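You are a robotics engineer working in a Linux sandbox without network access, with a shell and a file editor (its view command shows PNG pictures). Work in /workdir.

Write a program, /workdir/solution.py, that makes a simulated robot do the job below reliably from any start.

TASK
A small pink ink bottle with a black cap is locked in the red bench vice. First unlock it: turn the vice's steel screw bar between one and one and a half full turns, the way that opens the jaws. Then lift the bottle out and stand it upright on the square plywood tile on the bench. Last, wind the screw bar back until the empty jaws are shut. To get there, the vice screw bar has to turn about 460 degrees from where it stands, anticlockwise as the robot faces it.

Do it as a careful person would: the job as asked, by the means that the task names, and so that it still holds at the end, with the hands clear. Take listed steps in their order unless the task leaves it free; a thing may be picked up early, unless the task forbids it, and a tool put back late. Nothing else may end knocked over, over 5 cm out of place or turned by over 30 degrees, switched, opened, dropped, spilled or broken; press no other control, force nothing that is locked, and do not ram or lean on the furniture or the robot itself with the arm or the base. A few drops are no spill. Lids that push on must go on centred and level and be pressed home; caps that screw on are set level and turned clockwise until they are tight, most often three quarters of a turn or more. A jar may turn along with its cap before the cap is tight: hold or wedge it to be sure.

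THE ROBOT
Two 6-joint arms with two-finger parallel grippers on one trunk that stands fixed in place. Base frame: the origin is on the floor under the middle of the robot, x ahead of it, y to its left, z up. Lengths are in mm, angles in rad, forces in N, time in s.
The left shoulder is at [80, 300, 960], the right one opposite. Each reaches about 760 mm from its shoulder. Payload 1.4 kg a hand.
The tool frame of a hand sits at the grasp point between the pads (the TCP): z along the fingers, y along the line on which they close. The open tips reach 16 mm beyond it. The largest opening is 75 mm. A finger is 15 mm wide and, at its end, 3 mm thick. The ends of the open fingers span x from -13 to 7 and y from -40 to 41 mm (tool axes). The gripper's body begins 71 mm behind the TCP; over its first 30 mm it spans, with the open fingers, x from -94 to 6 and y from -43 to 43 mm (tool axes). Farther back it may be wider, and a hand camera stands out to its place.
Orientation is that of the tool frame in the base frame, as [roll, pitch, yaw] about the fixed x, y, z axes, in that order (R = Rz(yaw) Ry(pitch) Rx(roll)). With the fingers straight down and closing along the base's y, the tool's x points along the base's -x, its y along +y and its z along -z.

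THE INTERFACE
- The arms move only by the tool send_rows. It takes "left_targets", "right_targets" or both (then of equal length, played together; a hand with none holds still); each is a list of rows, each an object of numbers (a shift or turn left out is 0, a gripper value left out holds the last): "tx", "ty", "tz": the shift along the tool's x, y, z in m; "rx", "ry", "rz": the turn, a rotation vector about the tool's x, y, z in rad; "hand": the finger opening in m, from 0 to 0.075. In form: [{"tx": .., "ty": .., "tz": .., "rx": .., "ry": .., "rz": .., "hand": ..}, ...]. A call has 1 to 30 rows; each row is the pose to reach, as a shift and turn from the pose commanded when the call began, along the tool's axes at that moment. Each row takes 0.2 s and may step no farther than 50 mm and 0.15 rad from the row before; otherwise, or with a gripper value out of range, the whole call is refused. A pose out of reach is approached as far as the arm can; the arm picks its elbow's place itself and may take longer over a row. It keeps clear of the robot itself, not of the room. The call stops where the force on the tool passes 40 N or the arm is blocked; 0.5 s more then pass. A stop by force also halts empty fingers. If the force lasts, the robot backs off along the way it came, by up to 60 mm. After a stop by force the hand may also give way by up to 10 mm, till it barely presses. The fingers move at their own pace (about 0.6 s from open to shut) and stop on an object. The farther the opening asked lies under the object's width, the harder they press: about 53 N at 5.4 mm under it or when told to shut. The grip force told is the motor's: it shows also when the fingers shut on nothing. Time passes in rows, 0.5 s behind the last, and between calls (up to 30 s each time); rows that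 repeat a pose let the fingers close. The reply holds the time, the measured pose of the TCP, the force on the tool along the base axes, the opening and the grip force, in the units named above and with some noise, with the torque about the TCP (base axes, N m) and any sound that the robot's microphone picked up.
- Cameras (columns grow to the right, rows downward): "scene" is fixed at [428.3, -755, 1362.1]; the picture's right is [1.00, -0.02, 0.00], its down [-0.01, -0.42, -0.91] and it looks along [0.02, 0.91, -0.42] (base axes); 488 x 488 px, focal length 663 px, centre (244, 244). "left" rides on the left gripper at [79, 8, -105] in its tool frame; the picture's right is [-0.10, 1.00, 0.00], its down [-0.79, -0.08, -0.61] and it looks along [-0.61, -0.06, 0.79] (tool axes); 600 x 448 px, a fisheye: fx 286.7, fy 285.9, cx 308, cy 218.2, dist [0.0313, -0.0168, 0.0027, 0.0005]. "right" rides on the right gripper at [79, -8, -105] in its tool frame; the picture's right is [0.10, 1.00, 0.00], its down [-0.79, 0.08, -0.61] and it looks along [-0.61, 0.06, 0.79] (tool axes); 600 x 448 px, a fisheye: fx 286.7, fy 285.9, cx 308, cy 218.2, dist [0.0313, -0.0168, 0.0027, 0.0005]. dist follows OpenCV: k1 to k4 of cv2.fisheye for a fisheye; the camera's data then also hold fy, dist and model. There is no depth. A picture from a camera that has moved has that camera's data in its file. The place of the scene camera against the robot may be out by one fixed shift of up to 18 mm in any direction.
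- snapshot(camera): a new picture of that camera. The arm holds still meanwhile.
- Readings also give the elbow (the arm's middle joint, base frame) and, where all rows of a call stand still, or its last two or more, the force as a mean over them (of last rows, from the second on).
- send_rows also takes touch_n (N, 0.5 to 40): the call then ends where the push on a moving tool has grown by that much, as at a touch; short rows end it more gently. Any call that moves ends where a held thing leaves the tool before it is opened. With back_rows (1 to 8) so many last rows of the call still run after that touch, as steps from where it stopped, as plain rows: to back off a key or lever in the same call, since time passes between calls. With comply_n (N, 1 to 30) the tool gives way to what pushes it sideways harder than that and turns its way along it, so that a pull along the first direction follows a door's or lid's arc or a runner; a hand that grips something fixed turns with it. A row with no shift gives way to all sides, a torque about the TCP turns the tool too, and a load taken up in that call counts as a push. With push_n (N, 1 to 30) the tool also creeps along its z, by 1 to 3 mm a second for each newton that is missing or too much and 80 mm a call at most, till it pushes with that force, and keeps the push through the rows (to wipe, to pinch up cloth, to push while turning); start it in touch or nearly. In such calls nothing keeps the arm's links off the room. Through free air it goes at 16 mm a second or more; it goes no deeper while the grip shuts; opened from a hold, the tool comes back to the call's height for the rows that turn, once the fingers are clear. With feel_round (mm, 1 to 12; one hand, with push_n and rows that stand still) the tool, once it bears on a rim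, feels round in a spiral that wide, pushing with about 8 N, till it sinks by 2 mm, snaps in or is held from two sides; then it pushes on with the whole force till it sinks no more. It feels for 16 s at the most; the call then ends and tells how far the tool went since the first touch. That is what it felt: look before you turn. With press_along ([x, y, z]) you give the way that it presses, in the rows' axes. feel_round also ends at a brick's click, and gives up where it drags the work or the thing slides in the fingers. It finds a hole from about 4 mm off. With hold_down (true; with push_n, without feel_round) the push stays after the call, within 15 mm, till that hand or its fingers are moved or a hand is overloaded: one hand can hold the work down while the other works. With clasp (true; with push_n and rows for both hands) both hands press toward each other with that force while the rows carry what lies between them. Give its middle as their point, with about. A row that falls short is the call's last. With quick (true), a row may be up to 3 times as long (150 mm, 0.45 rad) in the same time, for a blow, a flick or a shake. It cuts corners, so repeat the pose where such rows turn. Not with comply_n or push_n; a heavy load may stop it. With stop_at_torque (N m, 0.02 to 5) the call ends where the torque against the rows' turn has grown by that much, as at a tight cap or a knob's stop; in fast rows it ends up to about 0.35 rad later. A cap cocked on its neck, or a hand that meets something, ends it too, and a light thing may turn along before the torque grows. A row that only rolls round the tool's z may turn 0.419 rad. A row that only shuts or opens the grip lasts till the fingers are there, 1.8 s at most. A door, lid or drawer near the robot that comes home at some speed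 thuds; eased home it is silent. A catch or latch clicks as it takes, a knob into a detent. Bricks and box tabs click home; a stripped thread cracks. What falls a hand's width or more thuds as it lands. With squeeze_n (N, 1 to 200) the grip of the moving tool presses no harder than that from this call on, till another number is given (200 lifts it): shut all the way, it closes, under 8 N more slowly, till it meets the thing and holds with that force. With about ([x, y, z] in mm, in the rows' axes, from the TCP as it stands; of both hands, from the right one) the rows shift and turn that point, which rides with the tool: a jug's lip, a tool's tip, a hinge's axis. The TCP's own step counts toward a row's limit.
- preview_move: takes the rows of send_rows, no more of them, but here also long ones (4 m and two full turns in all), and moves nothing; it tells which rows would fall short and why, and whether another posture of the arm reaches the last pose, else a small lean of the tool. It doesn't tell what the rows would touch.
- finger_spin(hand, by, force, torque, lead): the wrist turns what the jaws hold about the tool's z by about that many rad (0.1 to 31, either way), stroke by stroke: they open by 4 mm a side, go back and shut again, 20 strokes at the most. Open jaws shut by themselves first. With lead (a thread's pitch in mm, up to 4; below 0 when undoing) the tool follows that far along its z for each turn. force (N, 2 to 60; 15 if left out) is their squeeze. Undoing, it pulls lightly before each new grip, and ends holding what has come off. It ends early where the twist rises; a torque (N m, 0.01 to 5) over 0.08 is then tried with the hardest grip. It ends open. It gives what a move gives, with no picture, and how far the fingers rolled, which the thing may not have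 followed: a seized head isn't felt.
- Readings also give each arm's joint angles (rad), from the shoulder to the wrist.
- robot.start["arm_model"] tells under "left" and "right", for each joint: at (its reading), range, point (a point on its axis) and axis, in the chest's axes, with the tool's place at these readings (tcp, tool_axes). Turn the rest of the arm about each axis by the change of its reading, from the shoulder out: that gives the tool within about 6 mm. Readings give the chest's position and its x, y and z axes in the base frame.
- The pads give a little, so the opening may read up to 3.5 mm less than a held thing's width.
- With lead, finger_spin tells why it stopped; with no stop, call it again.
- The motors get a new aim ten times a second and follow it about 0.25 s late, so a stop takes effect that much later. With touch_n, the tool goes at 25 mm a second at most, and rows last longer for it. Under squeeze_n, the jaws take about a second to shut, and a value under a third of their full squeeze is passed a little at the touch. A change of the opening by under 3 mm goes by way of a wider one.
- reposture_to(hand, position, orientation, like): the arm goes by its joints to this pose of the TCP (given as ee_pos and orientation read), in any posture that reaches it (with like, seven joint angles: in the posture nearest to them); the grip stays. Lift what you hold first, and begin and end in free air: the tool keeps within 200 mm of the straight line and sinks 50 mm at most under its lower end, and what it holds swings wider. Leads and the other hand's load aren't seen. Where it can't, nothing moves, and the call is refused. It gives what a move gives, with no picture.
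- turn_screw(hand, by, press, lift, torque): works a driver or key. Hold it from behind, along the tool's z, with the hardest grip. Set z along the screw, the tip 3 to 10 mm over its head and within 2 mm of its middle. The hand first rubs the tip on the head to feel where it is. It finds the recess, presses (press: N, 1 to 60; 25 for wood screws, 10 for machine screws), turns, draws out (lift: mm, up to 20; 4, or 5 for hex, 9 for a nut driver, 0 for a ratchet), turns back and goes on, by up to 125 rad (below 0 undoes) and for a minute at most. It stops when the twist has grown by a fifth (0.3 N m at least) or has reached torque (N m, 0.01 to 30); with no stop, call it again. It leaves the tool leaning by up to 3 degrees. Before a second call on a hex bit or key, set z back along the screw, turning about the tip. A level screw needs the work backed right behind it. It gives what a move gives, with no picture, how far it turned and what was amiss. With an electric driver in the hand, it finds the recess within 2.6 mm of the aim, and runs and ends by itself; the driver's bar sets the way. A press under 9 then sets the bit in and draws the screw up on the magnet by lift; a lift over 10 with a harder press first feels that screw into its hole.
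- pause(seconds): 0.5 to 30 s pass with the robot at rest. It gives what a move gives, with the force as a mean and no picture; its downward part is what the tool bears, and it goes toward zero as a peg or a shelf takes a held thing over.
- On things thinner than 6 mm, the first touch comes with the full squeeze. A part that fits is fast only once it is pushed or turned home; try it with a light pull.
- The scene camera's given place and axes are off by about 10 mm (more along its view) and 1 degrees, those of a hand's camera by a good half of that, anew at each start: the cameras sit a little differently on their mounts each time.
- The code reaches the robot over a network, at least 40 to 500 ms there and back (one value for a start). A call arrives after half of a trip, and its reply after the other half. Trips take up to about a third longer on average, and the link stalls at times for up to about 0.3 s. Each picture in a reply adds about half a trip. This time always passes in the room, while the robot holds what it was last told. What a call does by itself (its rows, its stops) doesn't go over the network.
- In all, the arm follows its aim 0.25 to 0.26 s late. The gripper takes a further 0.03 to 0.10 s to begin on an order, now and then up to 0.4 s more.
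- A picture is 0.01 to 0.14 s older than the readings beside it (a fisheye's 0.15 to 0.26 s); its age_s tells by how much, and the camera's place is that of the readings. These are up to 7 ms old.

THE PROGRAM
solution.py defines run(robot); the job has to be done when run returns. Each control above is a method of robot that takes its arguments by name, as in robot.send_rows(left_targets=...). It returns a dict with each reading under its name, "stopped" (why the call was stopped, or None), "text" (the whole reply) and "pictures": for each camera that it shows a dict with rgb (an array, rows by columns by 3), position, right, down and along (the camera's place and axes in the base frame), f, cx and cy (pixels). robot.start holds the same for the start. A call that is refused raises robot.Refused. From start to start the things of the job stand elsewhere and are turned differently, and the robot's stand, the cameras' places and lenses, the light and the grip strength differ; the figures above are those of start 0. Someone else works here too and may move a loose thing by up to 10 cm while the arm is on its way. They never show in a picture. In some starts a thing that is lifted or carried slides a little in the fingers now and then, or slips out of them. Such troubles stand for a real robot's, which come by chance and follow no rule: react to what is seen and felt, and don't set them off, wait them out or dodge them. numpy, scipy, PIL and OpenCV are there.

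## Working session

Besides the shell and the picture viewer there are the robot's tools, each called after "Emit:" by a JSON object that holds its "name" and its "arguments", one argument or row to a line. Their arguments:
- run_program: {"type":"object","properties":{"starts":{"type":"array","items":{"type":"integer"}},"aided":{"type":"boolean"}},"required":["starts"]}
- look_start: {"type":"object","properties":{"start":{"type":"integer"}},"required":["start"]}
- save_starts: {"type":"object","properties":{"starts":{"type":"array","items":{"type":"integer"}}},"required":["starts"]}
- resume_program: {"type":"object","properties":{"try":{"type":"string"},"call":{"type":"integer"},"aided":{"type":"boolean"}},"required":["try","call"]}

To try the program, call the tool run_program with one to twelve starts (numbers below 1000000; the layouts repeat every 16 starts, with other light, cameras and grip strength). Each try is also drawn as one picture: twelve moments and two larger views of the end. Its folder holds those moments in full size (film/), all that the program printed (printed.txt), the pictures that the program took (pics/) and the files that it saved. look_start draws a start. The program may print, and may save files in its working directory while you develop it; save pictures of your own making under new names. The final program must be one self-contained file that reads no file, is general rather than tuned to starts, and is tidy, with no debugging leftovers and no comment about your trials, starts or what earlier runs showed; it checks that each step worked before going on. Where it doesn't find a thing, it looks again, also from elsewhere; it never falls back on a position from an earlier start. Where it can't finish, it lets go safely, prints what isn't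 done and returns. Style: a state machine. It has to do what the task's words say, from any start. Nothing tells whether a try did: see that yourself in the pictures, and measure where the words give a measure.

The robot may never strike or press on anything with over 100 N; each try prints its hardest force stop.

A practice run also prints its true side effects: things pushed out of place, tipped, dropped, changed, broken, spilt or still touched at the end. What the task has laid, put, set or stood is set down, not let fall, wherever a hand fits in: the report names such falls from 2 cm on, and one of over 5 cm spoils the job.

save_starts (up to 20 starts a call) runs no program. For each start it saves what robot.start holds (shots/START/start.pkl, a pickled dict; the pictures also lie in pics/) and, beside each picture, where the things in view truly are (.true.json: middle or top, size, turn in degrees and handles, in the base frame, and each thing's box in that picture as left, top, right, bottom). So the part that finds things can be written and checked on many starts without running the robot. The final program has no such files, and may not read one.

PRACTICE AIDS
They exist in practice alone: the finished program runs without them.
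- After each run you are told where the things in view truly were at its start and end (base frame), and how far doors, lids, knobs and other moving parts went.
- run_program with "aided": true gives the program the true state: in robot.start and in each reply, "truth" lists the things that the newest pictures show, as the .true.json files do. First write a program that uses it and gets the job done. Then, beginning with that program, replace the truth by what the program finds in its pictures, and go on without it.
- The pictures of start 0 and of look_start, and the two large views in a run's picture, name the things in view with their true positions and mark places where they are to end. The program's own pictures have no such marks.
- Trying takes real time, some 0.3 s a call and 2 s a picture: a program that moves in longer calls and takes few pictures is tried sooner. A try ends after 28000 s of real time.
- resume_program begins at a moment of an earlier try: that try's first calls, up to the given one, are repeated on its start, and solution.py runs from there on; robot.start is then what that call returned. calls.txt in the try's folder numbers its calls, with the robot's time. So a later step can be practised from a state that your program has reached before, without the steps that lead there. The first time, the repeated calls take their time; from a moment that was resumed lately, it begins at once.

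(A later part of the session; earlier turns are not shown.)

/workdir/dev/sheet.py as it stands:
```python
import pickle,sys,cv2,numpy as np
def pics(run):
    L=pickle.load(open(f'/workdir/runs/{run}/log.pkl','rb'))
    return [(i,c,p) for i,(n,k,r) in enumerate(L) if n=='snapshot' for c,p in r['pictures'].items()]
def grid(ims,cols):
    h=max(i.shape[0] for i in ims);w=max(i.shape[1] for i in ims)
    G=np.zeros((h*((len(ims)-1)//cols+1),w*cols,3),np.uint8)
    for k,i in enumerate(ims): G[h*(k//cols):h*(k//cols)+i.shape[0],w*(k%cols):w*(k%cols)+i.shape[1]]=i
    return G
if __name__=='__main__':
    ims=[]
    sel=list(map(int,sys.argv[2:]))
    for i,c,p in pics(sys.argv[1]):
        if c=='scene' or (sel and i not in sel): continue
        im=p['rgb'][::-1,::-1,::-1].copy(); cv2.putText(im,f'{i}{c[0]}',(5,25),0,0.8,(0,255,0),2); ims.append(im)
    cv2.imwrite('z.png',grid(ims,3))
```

```bash
cd /workdir; cut -c1-190 runs/007_start9/printed.txt | sed -n '/check_unlocked/,$p' | head -130; echo ......; cut -c1-190 runs/007_start5/printed.txt | sed -n '/check_unlocked/,$p' | head -130
```

```text
== check_unlocked t 66.1 cpu 5 ('turned', 457) right
  [46r] ('bottle', [545.0, -300.0, 1010.0], 0) ('d tile', [706.0, -117.0, 904.0], 0)
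      fit_vice 273 0.75 gap 46.6 [-0.4 -4.7 -2.3  0.5 -0.3  0.5]
      fit_vice 273 0.75 gap 46.6 [-0.3 -4.7 -2.3  0.5 -0.3  0.5]
      bar_surprise 1
== find_bottle t 74.9 cpu 6 ('turned', 458) right
  [48r] ('bottle', [545.0, -300.0, 1010.0], 0) ('d tile', [706.0, -117.0, 904.0], 0)
      fit_vice 287 0.79 gap 46.7 [-0.9 -0.3 -1.5  0.1 -0.3 -0.1]
      fit_vice 288 0.79 gap 46.7 [-0.9 -0.3 -1.5  0.1 -0.3 -0.1]
      see_bottle 0.65 ([555.2, -296.7, 1031.4], 'yaw', 0, 'pitch', -90.0)
== find_tile t 76.8 cpu 6 ('turned', 458) right
  [50s] ('bottle', [545.0, -300.0, 1010.0], 0) ('d tile', [706.0, -117.0, 904.0], 0)
      fit_vice 445 0.95 gap 46.8 [14.8 -2.  -1.4  0.1  0.4 -0.7]
      find_tile 1.0 [ 715. -111.  909.]
  [52r] ('bottle', [545.0, -300.0, 1010.0], 0) ('d tile', [706.0, -117.0, 904.0], 0)
      fit_vice 301 0.93 gap 46.7 [-2.9 -0.1 -1.8  0.1 -0.3 -0. ]
      find_tile 0.92 [ 709. -112.  909.]
== plan t 84.4 cpu 7 ('turned', 458) right
      grasp left None
      grasp right ([552.4, -296.7, 1036.0], 'yaw', 0, 'pitch', 25.0)
      stand left (([690.0, -100.0, 983.4], 'yaw', -32, 'pitch', 14.0), 6, 13.7)
      stand right (([706.4, -112.9, 981.6], 'yaw', 16, 'pitch', 25.0), 0, 0.0)
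== pick t 84.4 cpu 8 ('turned', 458) right
  [54r] ('bottle', [545.0, -300.0, 1010.0], 0) ('d tile', [706.0, -117.0, 904.0], 0)
      fit_vice 335 0.8 gap 46.7 [-0.6  1.  -0.7  0.  -0.1  0.2]
      fit_vice 335 0.8 gap 46.7 [-0.6  1.  -0.7  0.  -0.1  0.2]
      see_bottle 0.65 ([554.5, -297.7, 1032.3], 'yaw', 0, 'pitch', -90.0)
      grasp right ([551.7, -297.7, 1036.9], 'yaw', 0, 'pitch', 25.0)
  [56r] ('bottle', [545.0, -300.0, 1010.0], 0) ('d tile', [706.0, -117.0, 904.0], 0)
      fit_vice 207 0.71 gap 46.6 [-1.4  0.6 -0.5 -0.2 -0.2  0.3]
      fit_vice 207 0.71 gap 46.6 [-1.4  0.6 -0.5 -0.2 -0.2  0.3]
      see_bottle 0.39 ([554.1, -297.3, 1030.9], 'yaw', 0, 'pitch', -90.0)
      grasp right ([551.3, -297.4, 1035.5], 'yaw', 0, 'pitch', 25.0)
  [58r] ('bottle', [545.0, -300.0, 1010.0], 0) ('d tile', [706.0, -117.0, 904.0], 0)
      fit_vice 141 0.64 gap 46.6 [-0.5 -0.2  0.9 -0.4  0.4  0.2]
      fit_vice 142 0.64 gap 46.6 [-0.4 -0.2  0.9 -0.3  0.4  0.2]
      see_bottle 0.39 ([553.0, -297.0, 1030.7], 'yaw', 0, 'pitch', -90.0)
      grasp right ([550.2, -297.0, 1035.4], 'yaw', 0, 'pitch', 25.0)
      settle [-0.4  0.  -1.1 -0.1  0.1 -0.1] z 1054.8
      settle [ 1.2 -0.4  0.7 -0.  -0.1 -0. ] z 1036.0
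      grip 19.5 ([551.6, -296.3, 1036.7], 'yaw', 0, 'pitch', 24.8)
      settle [-0.4 -0.4  2.3 -0.   0.1 -0.1] z 1118.3
== carry t 105.3 cpu 10 ('turned', 458) right
  [66r] ('bottle', [543.0, -301.0, 1091.0], 1) ('d tile', [706.0, -117.0, 904.0], 0)
      still_held 19.5 ([5.3, 0.1, 5.3], 'pitch', 31, 'roll', -1)
      stand right (([707.3, -112.6, 984.3], 'yaw', 16, 'pitch', 31.0), 0, 0.0)
  [69r] ('bottle', [683.0, -135.0, 990.0], 7) ('d tile', [706.0, -117.0, 904.0], 0)
      fit_vice 0 0.0 gap 46.6 [0. 0. 0. 0. 0. 0.]
      fit_vice 0 0.0 gap 46.6 [0. 0. 0. 0. 0. 0.]
== set_down t 114.0 cpu 10 ('turned', 458) right
  [71r] ('bottle', [696.0, -122.0, 984.0], 7) ('d tile', [706.0, -117.0, 904.0], 0)
      still_held 19.5 ([5.5, 0.0, 5.1], 'pitch', 31, 'roll', -1)
  [72r] ('bottle', [696.0, -122.0, 984.0], 7) ('d tile', [706.0, -117.0, 904.0], 0)
      fit_vice 0 0.0 gap 46.6 [0. 0. 0. 0. 0. 0.]
      fit_vice 0 0.0 gap 46.6 [0. 0. 0. 0. 0. 0.]
      stand right (([707.6, -112.5, 984.3], 'yaw', 16, 'pitch', 30.8), 0, 0.0)
      settle [-0.   0.6  3.3 -0.  -0.1  0.2] z 997.6
      settle [ 0.2 -0.5 -1.4 -0.   0.   0. ] z 987.9
      settle [ 1.6  0.2  2.2  0.2 -0.7 -0. ] z 986.5
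      settle [ 4.   1.3  6.3  0.4 -1.6 -0. ] z 985.6
      settle [-0.4 -0.2  1.6 -0.1  0.2 -0. ] z 986.2
== check_placed t 137.9 cpu 11 ('turned', 458) right
  [93r] ('bottle', [692.0, -121.0, 956.0], 0) ('d tile', [706.0, -117.0, 904.0], 0)
      fit_vice 312 0.98 gap 46.7 [-0.1  1.2 -1.2 -0.2 -0.2 -0.1]
      see_bottle 0.6 ([717.1, -112.1, 967.6], 'yaw', 0, 'pitch', -90.0)
      find_tile 0.54 [ 709. -114.  909.]
== find_tile t 146.2 cpu 12 ('turned', 458) right
  [95r] ('bottle', [692.0, -121.0, 956.0], 0) ('d tile', [706.0, -117.0, 904.0], 0)
      fit_vice 287 0.98 gap 46.7 [-0.7  0.5 -0.   0.  -0.1  0. ]
      find_tile 0.51 [ 709. -115.  909.]
  [97s] ('bottle', [692.0, -121.0, 956.0], 0) ('d tile', [706.0, -117.0, 904.0], 0)
      fit_vice 440 0.94 gap 46.8 [15.6 -1.7 -1.4  0.1  0.4 -0.7]
      find_tile 0.47 [ 725. -477.  909.]
  [99l] ('bottle', [692.0, -121.0, 956.0], 0) ('d tile', [706.0, -117.0, 904.0], 0)
      fit_vice 446 0.9 gap 46.6 [-5.3  0.6 -4.1  0.1 -1.1  0.4]
      find_tile 0.54 [ 714. -108.  909.]
  [101l] ('bottle', [692.0, -121.0, 956.0], 0) ('d tile', [706.0, -117.0, 904.0], 0)
      fit_vice 360 0.94 gap 46.6 [-1.6  1.   0.1 -0.4 -0.   0.1]
      find_tile 0.44 [614. 620. 909.]
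  [104r] ('bottle', [692.0, -121.0, 956.0], 0) ('d tile', [706.0, -117.0, 904.0], 0)
      fit_vice 303 0.87 gap 46.7 [-0.2  0.6  0.7  0.   0.  -0.3]
      find_tile 0.59 [ 709. -114.  909.]
== plan t 165.2 cpu 14 ('turned', 458) right
      grasp left None
      grasp right ([714.4, -112.9, 972.3], 'yaw', 16, 'pitch', 25.0)
      stand left (([685.3, -98.9, 983.4], 'yaw', -33, 'pitch', 14.0), 12, 19.7)
      stand right (([706.8, -115.1, 981.6], 'yaw', 16, 'pitch', 25.0), 0, 0.0)
== pick t 165.2 cpu 15 ('turned', 458) right
  [106r] ('bottle', [692.0, -121.0, 956.0], 0) ('d tile', [706.0, -117.0, 904.0], 0)
      fit_vice 228 0.96 gap 46.7 [ 0.2 -0.2 -0.3 -0.2 -0.1 -0.1]
      see_bottle 0.61 ([715.3, -111.3, 968.7], 'yaw', 0, 'pitch', -90.0)
      grasp right ([712.6, -112.1, 973.3], 'yaw', 16, 'pitch', 25.0)
  [108r] ('bottle', [692.0, -121.0, 956.0], 0) ('d tile', [706.0, -117.0, 904.0], 0)
      fit_vice 49 0.72 gap 46.6 [ 2.3  1.   3.5  1.6  1.2 -0.7]
      fit_vice 49 0.72 gap 46.6 [ 2.4  1.   3.5  1.6  1.2 -0.7]
      see_bottle 0.6 ([707.6, -115.7, 976.7], 'yaw', 0, 'pitch', -90.0)
      grasp right ([704.9, -116.5, 981.3], 'yaw', 16, 'pitch', 25.0)
  [110r] ('bottle', [692.0, -121.0, 956.0], 0) ('d tile', [706.0, -117.0, 904.0], 0)
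      fit_vice 0 0.0 gap 46.6 [0. 0. 0. 0. 0. 0.]
      fit_vice 0 0.0 gap 46.6 [0. 0. 0. 0. 0. 0.]
      see_bottle 0.6 ([706.6, -116.2, 976.3], 'yaw', 0, 'pitch', -90.0)
      grasp right ([703.9, -116.9, 980.9], 'yaw', 16, 'pitch', 25.0)
      settle [-0.8 -0.   1.4 -0.   0.1  0.1] z 1002.8
      settle [ 0.3  0.3  0.4  0.  -0.   0.1] z 981.3
      grip 19.0 ([704.4, -116.8, 981.4], 'yaw', 16, 'pitch', 24.8)
      settle [-0.7 -0.3  1.  -0.1  0.4  0.1] z 1011.9
== carry t 184.8 cpu 16 ('turned', 458) right
  [118r] ('bottle', [691.0, -121.0, 986.0], 1) ('d tile', [706.0, -117.0, 904.0], 0)
      still_held 19.0 ([4.8, -0.1, -0.6], 'pitch', 31, 'roll', 0)
      stand right (([712.2, -113.3, 980.8], 'yaw', 16, 'pitch', 31.1), 0, 0.0)
  [121r] ('bottle', [686.0, -123.0, 986.0], 7) ('d tile', [706.0, -117.0, 904.0], 0)
      fit_vice 0 0.0 gap 46.6 [0. 0. 0. 0. 0. 0.]
      fit_vice 0 0.0 gap 46.6 [0. 0. 0. 0. 0. 0.]
== set_down t 189.9 cpu 17 ('turned', 458) right
  [123r] ('bottle', [693.0, -121.0, 983.0], 7) ('d tile', [706.0, -117.0, 904.0], 0)
      still_held 19.0 ([5.3, -0.3, -1.4], 'pitch', 32, 'roll', 0)
  [124r] ('bottle', [693.0, -121.0, 983.0], 7) ('d tile', [706.0, -117.0, 904.0], 0)
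      fit_vice 0 0.0 gap 46.6 [0. 0. 0. 0. 0. 0.]
      fit_vice 0 0.0 gap 46.6 [0. 0. 0. 0. 0. 0.]
      stand right (([713.2, -112.9, 980.8], 'yaw', 16, 'pitch', 31.6), 0, 0.0)
      settle [ 0.2 -0.2 -4.1 -0.2  0.2  0. ] z 986.7
      settle [ 0.2 -0.2  0.9 -0.2  0.2  0. ] z 986.7
      settle [-0.   0.4  2.4  0.1 -0.3 -0.1] z 983.2
      settle [ 1.4  0.   6.5  0.3 -0.9  0.2] z 982.3
      settle [ 1.4  0.   1.   0.3 -0.9  0.2] z 982.3
  !![135] {'right hand out of reach, approached as far as the arm can': "row 1 (row 1: the arm can't take that pose from this posture; short by 0.0 mm and 0.07 rad)"}
== check_placed t 208.6 cpu 17 ('turned', 458) right
  [139r] ('bottle', [696.0, -120.0, 956.0], 0) ('d tile', [706.0, -117.0, 904.0], 0)
      fit_vice 274 0.95 gap 46.7 [-0.   0.6 -0.7  0.  -0.  -0.1]
      see_bottle 0.59 ([721.7, -111.1, 968.8], 'yaw', 0, 'pitch', -90.0)
......
== check_unlocked t 66.0 cpu 4 ('turned', 458) right
  [49r] ('bottle', [695.0, -200.0, 1010.0], 0) ('d tile', [821.0, 152.0, 904.0], 0)
      fit_vice 343 0.91 gap 46.7 [ 0.1  0.2  1.8 -0.1  0.2  0.5]
      bar_surprise 0
== find_bottle t 75.8 cpu 4 ('turned', 458) right
  [51r] ('bottle', [695.0, -200.0, 1010.0], 0) ('d tile', [821.0, 152.0, 904.0], 0)
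      fit_vice 341 0.91 gap 46.7 [-1.3 -1.7  3.6 -0.   0.   0.5]
      see_bottle 0.61 ([695.7, -244.2, 1030.2], 'yaw', 0, 'pitch', -90.0)
== find_tile t 77.5 cpu 5 ('turned', 458) right
  [53s] ('bottle', [695.0, -200.0, 1010.0], 0) ('d tile', [821.0, 152.0, 904.0], 0)
      fit_vice 403 0.87 gap 46.8 [ -8.4 -11.6   6.1   0.9  -0.3   0.3]
      find_tile 0.95 [814. 115. 909.]
  [55l] ('bottle', [695.0, -200.0, 1010.0], 0) ('d tile', [821.0, 152.0, 904.0], 0)
      fit_vice 57 0.11 gap 46.6 [-2.3 -6.9  4.1  0.7  0.6 -0.7]
      fit_vice 437 0.85 gap 46.7 [ 1.1  6.2 -4.4  2.3  2.8 -1.7]
      find_tile 0.91 [810. 111. 909.]
== plan t 84.5 cpu 7 ('turned', 458) left
      grasp left None
      grasp right ([692.6, -244.5, 1034.7], 'yaw', 5, 'pitch', 21.0)
      stand left (([787.8, 116.3, 983.4], 'yaw', -14, 'pitch', 14.0), 6, 13.7)
      stand right None
  [58r] ('bottle', [695.0, -200.0, 1010.0], 0) ('d tile', [821.0, 152.0, 904.0], 0)
      fit_vice 355 0.91 gap 46.7 [ 1.4 -1.   0.6 -0.2  0.2 -0.4]
== pick t 93.0 cpu 9 ('turned', 458) right
  [60r] ('bottle', [695.0, -200.0, 1010.0], 0) ('d tile', [821.0, 152.0, 904.0], 0)
      fit_vice 344 0.89 gap 46.7 [ 1.  -1.1 -1.2 -0.   0.3  0.4]
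      see_bottle 0.63 ([696.9, -244.1, 1032.6], 'yaw', 0, 'pitch', -90.0)
      grasp right ([693.8, -244.4, 1037.0], 'yaw', 5, 'pitch', 21.0)
  [62r] ('bottle', [695.0, -200.0, 1010.0], 0) ('d tile', [821.0, 152.0, 904.0], 0)
      fit_vice 146 0.72 gap 46.6 [ 0.7 -0.1 -1.7 -0.1  0.4  0.5]
      fit_vice 146 0.72 gap 46.6 [ 0.7 -0.1 -1.7 -0.1  0.4  0.5]
      see_bottle 0.33 ([691.7, -244.3, 1031.0], 'yaw', 0, 'pitch', -90.0)
      grasp right ([688.9, -244.5, 1035.6], 'yaw', 5, 'pitch', 25.0)
  [64r] ('bottle', [695.0, -200.0, 1010.0], 0) ('d tile', [821.0, 152.0, 904.0], 0)
      fit_vice 144 0.61 gap 46.6 [ 0.6 -0.4  1.1 -0.   0.3  0.1]
      fit_vice 144 0.61 gap 46.6 [ 0.7 -0.3  1.3 -0.   0.4  0.1]
      see_bottle 0.36 ([693.0, -244.4, 1031.3], 'yaw', 0, 'pitch', -90.0)
      grasp right ([690.2, -244.7, 1035.9], 'yaw', 5, 'pitch', 25.0)
      settle [ 0.1 -0.7 -2.6  0.   0.2  0. ] z 1053.9
      settle [ 1.5  0.5  0.7  0.  -0.2  0.2] z 1036.6
      grip 19.5 ([692.1, -244.2, 1036.5], 'yaw', 5, 'pitch', 24.6)
      settle [-2.3 -1.2 -4.2 -0.2  0.8  0. ] z 1112.4
== carry t 112.6 cpu 10 ('turned', 458) right
  [74r] ('bottle', [690.0, -201.0, 1087.0], 1) ('d tile', [821.0, 152.0, 904.0], 0)
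      still_held 19.5 ([3.5, 0.1, 3.9], 'pitch', 31, 'roll', 0)
      stand right (([691.5, 9.3, 975.0], 'yaw', 26, 'pitch', 19.6), 24, 31.7)
  [77r] ('bottle', [698.0, -13.0, 979.0], 6) ('d tile', [821.0, 152.0, 904.0], 0)
      fit_vice 152 0.93 gap 46.6 [ 0.1  1.2 -1.9 -0.3  0.  -0.6]
== set_down t 120.6 cpu 11 ('turned', 458) right
  [79r] ('bottle', [697.0, 44.0, 952.0], 3) ('d tile', [821.0, 152.0, 904.0], 0)
      still_held 19.4 ([2.8, 0.5, 6.5], 'pitch', 29, 'roll', 0)
  [80r] ('bottle', [699.0, 46.0, 970.0], 5) ('d tile', [821.0, 152.0, 904.0], 0)
      fit_vice 81 0.98 gap 46.6 [-3.8 -2.6 -7.6 -0.8  2.1 -0.3]
      stand right (([694.6, 10.4, 975.1], 'yaw', 26, 'pitch', 18.3), 18, 25.7)
      settle [ 1.7  0.9 -7.2 -0.2 -0.  -0. ] z 977.9
      settle [ 0.7  0.5 -3.   0.2 -0.3  0. ] z 977.1
      settle [ 0.6  0.1  1.6  0.2 -0.2  0. ] z 976.7
      settle [ 0.5  0.7  5.   0.2 -0.4  0.1] z 975.1
      settle [ 1.9  1.1  9.7  0.8 -1.3  0. ] z 974.8
      settle [-1.  -0.6  0.9 -0.3  0.5  0. ] z 974.7
== check_placed t 145.6 cpu 12 ('turned', 458) right
  [100r] ('bottle', [706.0, 54.0, 948.0], 0) ('d tile', [821.0, 152.0, 904.0], 0)
      fit_vice 343 0.88 gap 46.7 [-0.2  0.6 -2.8 -0.2 -0.3 -0.1]
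      see_bottle 0.58 ([710.1, 17.8, 962.8], 'yaw', 0, 'pitch', -90.0)
      find_tile 0.51 [807. 120. 909.]
== find_tile t 149.9 cpu 13 ('turned', 458) right
  [103l] ('bottle', [706.0, 54.0, 948.0], 0) ('d tile', [821.0, 152.0, 904.0], 0)
      fit_vice 446 0.89 gap 46.6 [ 0.9  3.6  4.4  0.3  0.1 -0.4]
      find_tile 0.91 [810. 111. 909.]
== plan t 156.9 cpu 13 ('turned', 458) left
      grasp left ([707.5, 18.9, 967.5], 'yaw', -23, 'pitch', 25.0)
      stand left (([785.4, 117.5, 983.4], 'yaw', -14, 'pitch', 14.0), 9, 16.7)
      stand right None
      grasp right None
== pick t 156.9 cpu 15 ('turned', 458) left
  [105l] ('bottle', [706.0, 54.0, 948.0], 0) ('d tile', [821.0, 152.0, 904.0], 0)
      fit_vice 326 0.88 gap 46.6 [ 1.2  1.9 -1.5  0.2  0.3 -0.3]
      see_bottle 0.68 ([706.5, 7.9, 964.7], 'yaw', 0, 'pitch', -90.0)
      grasp left ([704.0, 9.1, 969.3], 'yaw', -24, 'pitch', 25.0)
  [107l] ('bottle', [706.0, 54.0, 948.0], 0) ('d tile', [821.0, 152.0, 904.0], 0)
      fit_vice 366 0.87 gap 46.8 [-0.2 -1.1 -0.   0.3  0.3  0.4]
      see_bottle 0.68 ([704.1, 7.9, 965.8], 'yaw', 0, 'pitch', -90.0)
      grasp left ([701.6, 9.0, 970.5], 'yaw', -24, 'pitch', 25.0)
  [109l] ('bottle', [706.0, 54.0, 948.0], 0) ('d tile', [821.0, 152.0, 904.0], 0)
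      fit_vice 379 0.91 gap 46.8 [-0.5 -0.5  0.9 -0.1  0.1  0.2]
      see_bottle 0.66 ([703.3, 7.5, 965.7], 'yaw', 0, 'pitch', -90.0)
      grasp left ([700.8, 8.7, 970.3], 'yaw', -24, 'pitch', 25.0)
      settle [-0.4  0.7 -4.8 -0.2  0.4  0.1] z 986.1
      settle [ 0.8 -0.5 -1.5  0.   0.  -0. ] z 968.8
      grip 18.9 ([702.7, 7.9, 971.7], 'yaw', -24, 'pitch', 24.4)
      settle [-2.3  1.8  0.   0.1  0.2  0. ] z 1000.3
== carry t 177.5 cpu 17 ('turned', 458) left
  [119l] ('bottle', [700.0, 56.0, 977.0], 1) ('d tile', [821.0, 152.0, 904.0], 0)
      still_held 18.9 ([4.9, 0.0, -4.0], 'pitch', 30, 'roll', 1)
      stand left None
Stopped: the tile is out of reach. Not done: stand the bottle on the tile; shut the vice.
      settle [0. 0. 0. 0. 0. 0.] z 1000.2
      settle [ 0.7 -0.   2.  -0.1 -0.2 -0.2] z 997.2
      settle [ 0.1  1.2 -2.8 -0.  -0.1  0.1] z 987.4
      settle [-1.5  0.9 -7.1  0.2  0.8  0.1] z 978.0
      settle [ 0.4  0.4 -1.4 -0.   0.1  0. ] z 978.8
      settle [-1.6 -0.3 -1.9  0.2  0.6  0. ] z 973.3
      settle [ 0.5 -1.   2.  -0.2 -0.6  0.1] z 972.1
      settle [ 0.6 -0.8  5.3 -0.2 -0.4 -0.1] z 970.4
      settle [ 0.6 -0.8  1.  -0.2 -0.4 -0.1] z 970.4
                                                                                                                                                                                              
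```

```bash
cd /workdir; cut -c1-190 runs/007_start1/printed.txt | sed -n '/== plan/,/== shut/p' ; cut -c1-190 runs/007_start1/printed.txt | tail -22
```

```text
== plan t 103.8 cpu 6 ('turned', 458) left
      grasp left ([648.6, 48.5, 1036.0], 'yaw', -23, 'pitch', 25.0)
      stand left (([628.9, 429.5, 981.6], 'yaw', 13, 'pitch', 25.0), 0, 0.0)
      stand right None
      grasp right None
== pick t 103.8 cpu 8 ('turned', 458) left
  [57l] ('bottle', [633.0, 67.0, 1010.0], 0) ('d tile', [619.0, 448.0, 904.0], 0)
      fit_vice 408 0.91 gap 46.9 [ 3.1  0.7 -2.5  0.5 -0.2 -0.3]
      see_bottle 0.72 ([649.6, 45.5, 1030.7], 'yaw', 0, 'pitch', -90.0)
      grasp left ([647.1, 46.6, 1035.3], 'yaw', -23, 'pitch', 25.0)
  [59l] ('bottle', [633.0, 67.0, 1010.0], 0) ('d tile', [619.0, 448.0, 904.0], 0)
      fit_vice 235 0.85 gap 46.6 [ 1.5 -3.8 -0.5  0.4  0.2 -0.1]
      see_bottle 0.39 ([652.2, 44.2, 1029.5], 'yaw', 0, 'pitch', -90.0)
      grasp left ([649.6, 45.4, 1034.1], 'yaw', -23, 'pitch', 25.0)
  [61l] ('bottle', [633.0, 67.0, 1010.0], 0) ('d tile', [619.0, 448.0, 904.0], 0)
      fit_vice 206 0.74 gap 46.6 [ 0.7  0.2  0.5  0.4  0.2 -0.3]
      fit_vice 208 0.75 gap 46.6 [ 0.7  0.2  0.5  0.4  0.2 -0.3]
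      see_bottle 0.22 ([657.2, 36.8, 1029.8], 'yaw', 0, 'pitch', -90.0)
      grasp left ([649.6, 45.4, 1034.1], 'yaw', -23, 'pitch', 25.0)
      settle [ 1.5  0.2  0.9 -0.3 -0.3  0. ] z 1055.6
      settle [ 0.2 -0.3  1.3 -0.2 -0.2 -0. ] z 1035.5
      grip 19.6 ([650.3, 44.7, 1035.4], 'yaw', -24, 'pitch', 24.7)
      settle [-1.7  0.6 -2.3  0.2  0.6 -0. ] z 1112.5
== carry t 129.6 cpu 10 ('turned', 458) left
  [69l] ('bottle', [632.0, 70.0, 1087.0], 1) ('d tile', [619.0, 448.0, 904.0], 0)
      still_held 19.6 ([5.8, -0.4, 0.4], 'pitch', 29, 'roll', 1)
      stand left (([634.1, 430.9, 982.3], 'yaw', 13, 'pitch', 29.3), 0, 0.0)
  [72l] ('bottle', [616.0, 258.0, 979.0], 6) ('d tile', [619.0, 448.0, 904.0], 0)
      fit_vice 231 0.79 gap 46.6 [-0.3  0.4  1.3  0.   0.6 -0.1]
      fit_vice 231 0.79 gap 46.6 [-0.3  0.4  1.3  0.   0.6 -0.1]
== set_down t 140.6 cpu 10 ('turned', 458) left
  [74l] ('bottle', [608.0, 446.0, 985.0], 5) ('d tile', [619.0, 448.0, 904.0], 0)
      still_held 19.6 ([5.4, -0.3, 1.0], 'pitch', 30, 'roll', 1)
  [75l] ('bottle', [608.0, 446.0, 985.0], 5) ('d tile', [619.0, 448.0, 904.0], 0)
      fit_vice 71 0.93 gap 46.6 [ 9.5 -6.3 -8.3 -2.   0.4 -0.4]
      stand left (([633.4, 430.6, 982.2], 'yaw', 13, 'pitch', 30.2), 0, 0.0)
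      settle [ 0.6  1.3 -0.6  0.2 -0.1 -0. ] z 991.6
      settle [ 0.2 -0.4  1.1  0.1 -0.2  0.1] z 988.3
      settle [ 0.2  0.5  0.3  0.  -0.   0.1] z 982.5
      settle [ 3.5  0.3  4.6  0.3 -1.2 -0.1] z 981.8
      settle [ 3.8  0.8  8.2  0.4 -1.6 -0. ] z 980.4
      settle [ 0.9  0.5  2.6  0.1 -0.4  0. ] z 982.0
== check_placed t 169.5 cpu 11 ('turned', 458) left
  [94l] ('bottle', [607.0, 449.0, 956.0], 0) ('d tile', [618.0, 448.0, 904.0], 0)
      fit_vice 342 0.93 gap 46.7 [-2.3  2.4 -1.9 -0.5 -0.6 -0.1]
      see_bottle 0.61 ([632.2, 431.7, 974.8], 'yaw', 0, 'pitch', -90.0)
      find_tile 0.88 [635. 428. 909.]
== shut t 174.6 cpu 12 ('turned', 458) left
      grip 28.9 ([602.6, 1.8, 946.8], 'yaw', 44, 'pitch', -0.1)
      roll 181 180 28.8 [-0.04, -0.04, -0.03]
== shut t 437.1 cpu 15 ('turned', -1984) right
  [228r] ('bottle', [607.0, 449.0, 956.0], 0) ('d tile', [618.0, 448.0, 904.0], 0)
      fit_vice 267 0.86 gap 6.0 [-0.2 -0.1  0.  -0.   0.  -0. ]
      bar_surprise 0
      settle [ 0.4  0.6 -0.   0.2 -0.1  0. ] z 946.0
      grip 29.1 ([604.5, 5.0, 946.9], 'yaw', 44, 'pitch', -0.3)
      roll 180 180 29.1 [0.0, 0.0, -0.4]
== shut t 454.8 cpu 16 ('turned', -2164) right
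  [237r] ('bottle', [607.0, 449.0, 956.0], 0) ('d tile', [618.0, 448.0, 904.0], 0)
      fit_vice 266 0.87 gap 3.0 [ 0.4 -0.1  0.4 -0.1  0.   0.1]
      bar_surprise 1
      settle [ 0.1  0.1 -0.7 -0.1 -0.   0.2] z 945.3
      grip 29.5 ([606.7, 6.6, 946.9], 'yaw', 44, 'pitch', -0.3)
      roll 180 178 29.5 [-0.46, -0.03, -0.34]
== check_shut t 475.5 cpu 16 ('turned', -2342) right
  [249r] ('bottle', [607.0, 449.0, 956.0], 0) ('d tile', [618.0, 448.0, 904.0], 0)
      fit_vice 341 0.85 gap 0.1 [-2.5 -0.3 -2.4  0.2 -0.3 -0.3]
      bar_surprise -1
      fit_vice 337 0.83 gap 1.9 [-3.3 -1.7 -4.3  0.5 -0.5 -0.2]
                                                                                                                                                                                              
```

```bash
cd /workdir; cut -c1-230 runs/007_start9/printed.txt | sed -n '/\[139r/,$p' | grep -v fit_vice | head -90; cd dev; python3 sheet.py 007_start9 56 58 66 69 71 93 110 118 139
```

```text
  [139r] ('bottle', [696.0, -120.0, 956.0], 0) ('d tile', [706.0, -117.0, 904.0], 0)
      see_bottle 0.59 ([721.7, -111.1, 968.8], 'yaw', 0, 'pitch', -90.0)
      find_tile 0.43 [606. 137. 909.]
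== find_tile t 213.0 cpu 18 ('turned', 458) right
  [141r] ('bottle', [696.0, -120.0, 956.0], 0) ('d tile', [706.0, -117.0, 904.0], 0)
      find_tile 0.52 [711. 257. 909.]
  [143s] ('bottle', [696.0, -120.0, 956.0], 0) ('d tile', [706.0, -117.0, 904.0], 0)
      find_tile 0.45 [ 723. -478.  909.]
  [145l] ('bottle', [696.0, -120.0, 956.0], 0) ('d tile', [706.0, -117.0, 904.0], 0)
      find_tile 0.48 [ 713. -110.  909.]
  [147l] ('bottle', [696.0, -120.0, 956.0], 0) ('d tile', [706.0, -117.0, 904.0], 0)
      find_tile 0.44 [614. 620. 909.]
  [150r] ('bottle', [696.0, -120.0, 956.0], 0) ('d tile', [706.0, -117.0, 904.0], 0)
      find_tile 0.47 [ 588. -477.  909.]
  [152r] ('bottle', [696.0, -120.0, 956.0], 0) ('d tile', [706.0, -117.0, 904.0], 0)
      find_tile 0.46 [ 602. -513.  909.]
  [154r] ('bottle', [696.0, -120.0, 956.0], 0) ('d tile', [706.0, -117.0, 904.0], 0)
      find_tile 0.85 [ 590. -502.  909.]
== plan t 238.6 cpu 21 ('turned', 458) right
      grasp left None
      grasp right ([719.0, -111.9, 973.4], 'yaw', 16, 'pitch', 25.0)
      stand left None
      stand right (([587.2, -500.6, 981.6], 'yaw', -21, 'pitch', 25.0), 0, 0.0)
== pick t 238.6 cpu 22 ('turned', 458) right
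  [156r] ('bottle', [696.0, -120.0, 956.0], 0) ('d tile', [706.0, -117.0, 904.0], 0)
      see_bottle 0.59 ([721.0, -111.1, 968.8], 'yaw', 0, 'pitch', -90.0)
      grasp right ([718.3, -111.9, 973.4], 'yaw', 16, 'pitch', 25.0)
  [160r] ('bottle', [696.0, -120.0, 956.0], 0) ('d tile', [706.0, -117.0, 904.0], 0)
      see_bottle 0.51 ([715.6, -113.0, 975.9], 'yaw', 0, 'pitch', -90.0)
      grasp right ([712.9, -113.7, 980.5], 'yaw', 16, 'pitch', 25.0)
  [162r] ('bottle', [696.0, -120.0, 956.0], 0) ('d tile', [706.0, -117.0, 904.0], 0)
      see_bottle 0.52 ([709.2, -115.5, 976.8], 'yaw', 0, 'pitch', -90.0)
      grasp right ([706.5, -116.3, 981.4], 'yaw', 16, 'pitch', 25.0)
      settle [ -7.4  -2.  -23.2  -0.5   1.8  -0. ] z 978.8
      settle [ 1.3  0.9 -4.4  0.6 -2.  -0. ] z 977.1
      grip 19.5 ([708.9, -115.5, 978.8], 'yaw', 16, 'pitch', 22.4)
      settle [ -7.8  -2.3 -28.8  -0.6   2.   -0.1] z 982.6
== carry t 273.0 cpu 24 ('turned', 458) right
  [175r] ('bottle', [690.0, -122.0, 958.0], 5) ('d tile', [706.0, -117.0, 904.0], 0)
      still_held 19.5 ([1.5, -0.0, 3.1], 'pitch', 28, 'roll', -1)
      stand right (([588.0, -500.9, 979.9], 'yaw', -21, 'pitch', 28.4), 0, 0.0)
  !![176] {'stopped': 'stopped in row 14 (right hand): the force on the tool passed its limit at 40 N (the readings are from after the stop); the commanded pose is now the measured one', 'stopped in row 14 (right hand)': 'the forc
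== carry t 277.0 cpu 24 ('turned', 458) right
  [177r] ('bottle', [673.0, -190.0, 959.0], 6) ('d tile', [706.0, -117.0, 904.0], 0)
      still_held 19.5 ([1.1, 0.1, 3.7], 'pitch', 29, 'roll', -1)
      stand right (([587.3, -500.8, 979.8], 'yaw', -21, 'pitch', 29.3), 0, 0.0)
  !![178] {'stopped': 'stopped in row 7 (right hand): the force on the tool passed its limit at 40 N (the readings are from after the stop); the commanded pose is now the measured one', 'stopped in row 7 (right hand)': 'the force 
== carry t 279.7 cpu 25 ('turned', 458) right
  [179r] ('bottle', [674.0, -188.0, 962.0], 7) ('d tile', [706.0, -117.0, 904.0], 0)
      still_held 19.5 ([1.6, -0.1, 2.1], 'pitch', 31, 'roll', -1)
      stand right (([589.0, -501.1, 979.4], 'yaw', -21, 'pitch', 30.7), 0, 0.0)
  !![180] {'stopped': 'stopped in row 6 (right hand): the force on the tool passed its limit at 40 N (the readings are from after the stop); the commanded pose is now the measured one', 'stopped in row 6 (right hand)': 'the force 
== carry t 282.2 cpu 25 ('turned', 458) right
  [181r] ('bottle', [674.0, -187.0, 963.0], 8) ('d tile', [706.0, -117.0, 904.0], 0)
      still_held 19.5 ([1.2, 0.2, 3.1], 'pitch', 30, 'roll', -1)
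      stand right (([587.8, -501.0, 979.6], 'yaw', -21, 'pitch', 29.7), 0, 0.0)
  !![182] {'stopped': 'stopped in row 6 (right hand): the force on the tool passed its limit at 40 N (the readings are from after the stop); the commanded pose is now the measured one', 'stopped in row 6 (right hand)': 'the force 
== carry t 284.7 cpu 25 ('turned', 458) right
  [183r] ('bottle', [675.0, -185.0, 964.0], 9) ('d tile', [706.0, -117.0, 904.0], 0)
      still_held 19.5 ([1.0, 0.2, 3.3], 'pitch', 30, 'roll', 0)
      stand right (([587.6, -500.9, 979.5], 'yaw', -21, 'pitch', 29.9), 0, 0.0)
  !![184] {'stopped': 'stopped in row 5 (right hand): the force on the tool passed its limit at 40 N (the readings are from after the stop); the commanded pose is now the measured one', 'stopped in row 5 (right hand)': 'the force 
== carry t 287.1 cpu 25 ('turned', 458) right
  [185r] ('bottle', [675.0, -184.0, 965.0], 10) ('d tile', [706.0, -117.0, 904.0], 0)
      still_held 19.5 ([0.9, 0.3, 3.5], 'pitch', 30, 'roll', 0)
      stand right (([587.3, -501.0, 979.5], 'yaw', -21, 'pitch', 30.0), 0, 0.0)
  !![186] {'stopped': 'stopped in row 6 (right hand): the force on the tool passed its limit at 40 N (the readings are from after the stop); the commanded pose is now the measured one', 'stopped in row 6 (right hand)': 'the force 
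Stopped: too many attempts at carry. Not done: stand the bottle on the tile; shut the vice.
      settle [0. 0. 0. 0. 0. 0.] z 991.9
      settle [-1.  -0.1  0.9 -0.3  0.7 -0.4] z 987.7
      settle [ 0.3  0.1  5.4  0.1 -0.7 -0. ] z 987.3
      settle [ 0.3  0.1  1.   0.1 -0.7 -0. ] z 987.3
  !![192] {'stopped': 'stopped in row 4 (right hand): the force on the tool passed its limit at 50 N (the readings are from after the stop); the commanded pose is now the measured one', 'stopped in row 4 (right hand)': 'the force 
  !![193] {'stopped': 'stopped in row 3 (right hand): the force on the tool passed its limit at 40 N (the readings are from after the stop); the commanded pose is now the measured one', 'stopped in row 3 (right hand)': 'the force 
  !![194] {'stopped': 'stopped in row 3 (right hand): the force on the tool passed its limit at 45 N (the readings are from after the stop); the commanded pose is now the measured one', 'stopped in row 3 (right hand)': 'the force 
                                                                                                                                                                                                                                      
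```

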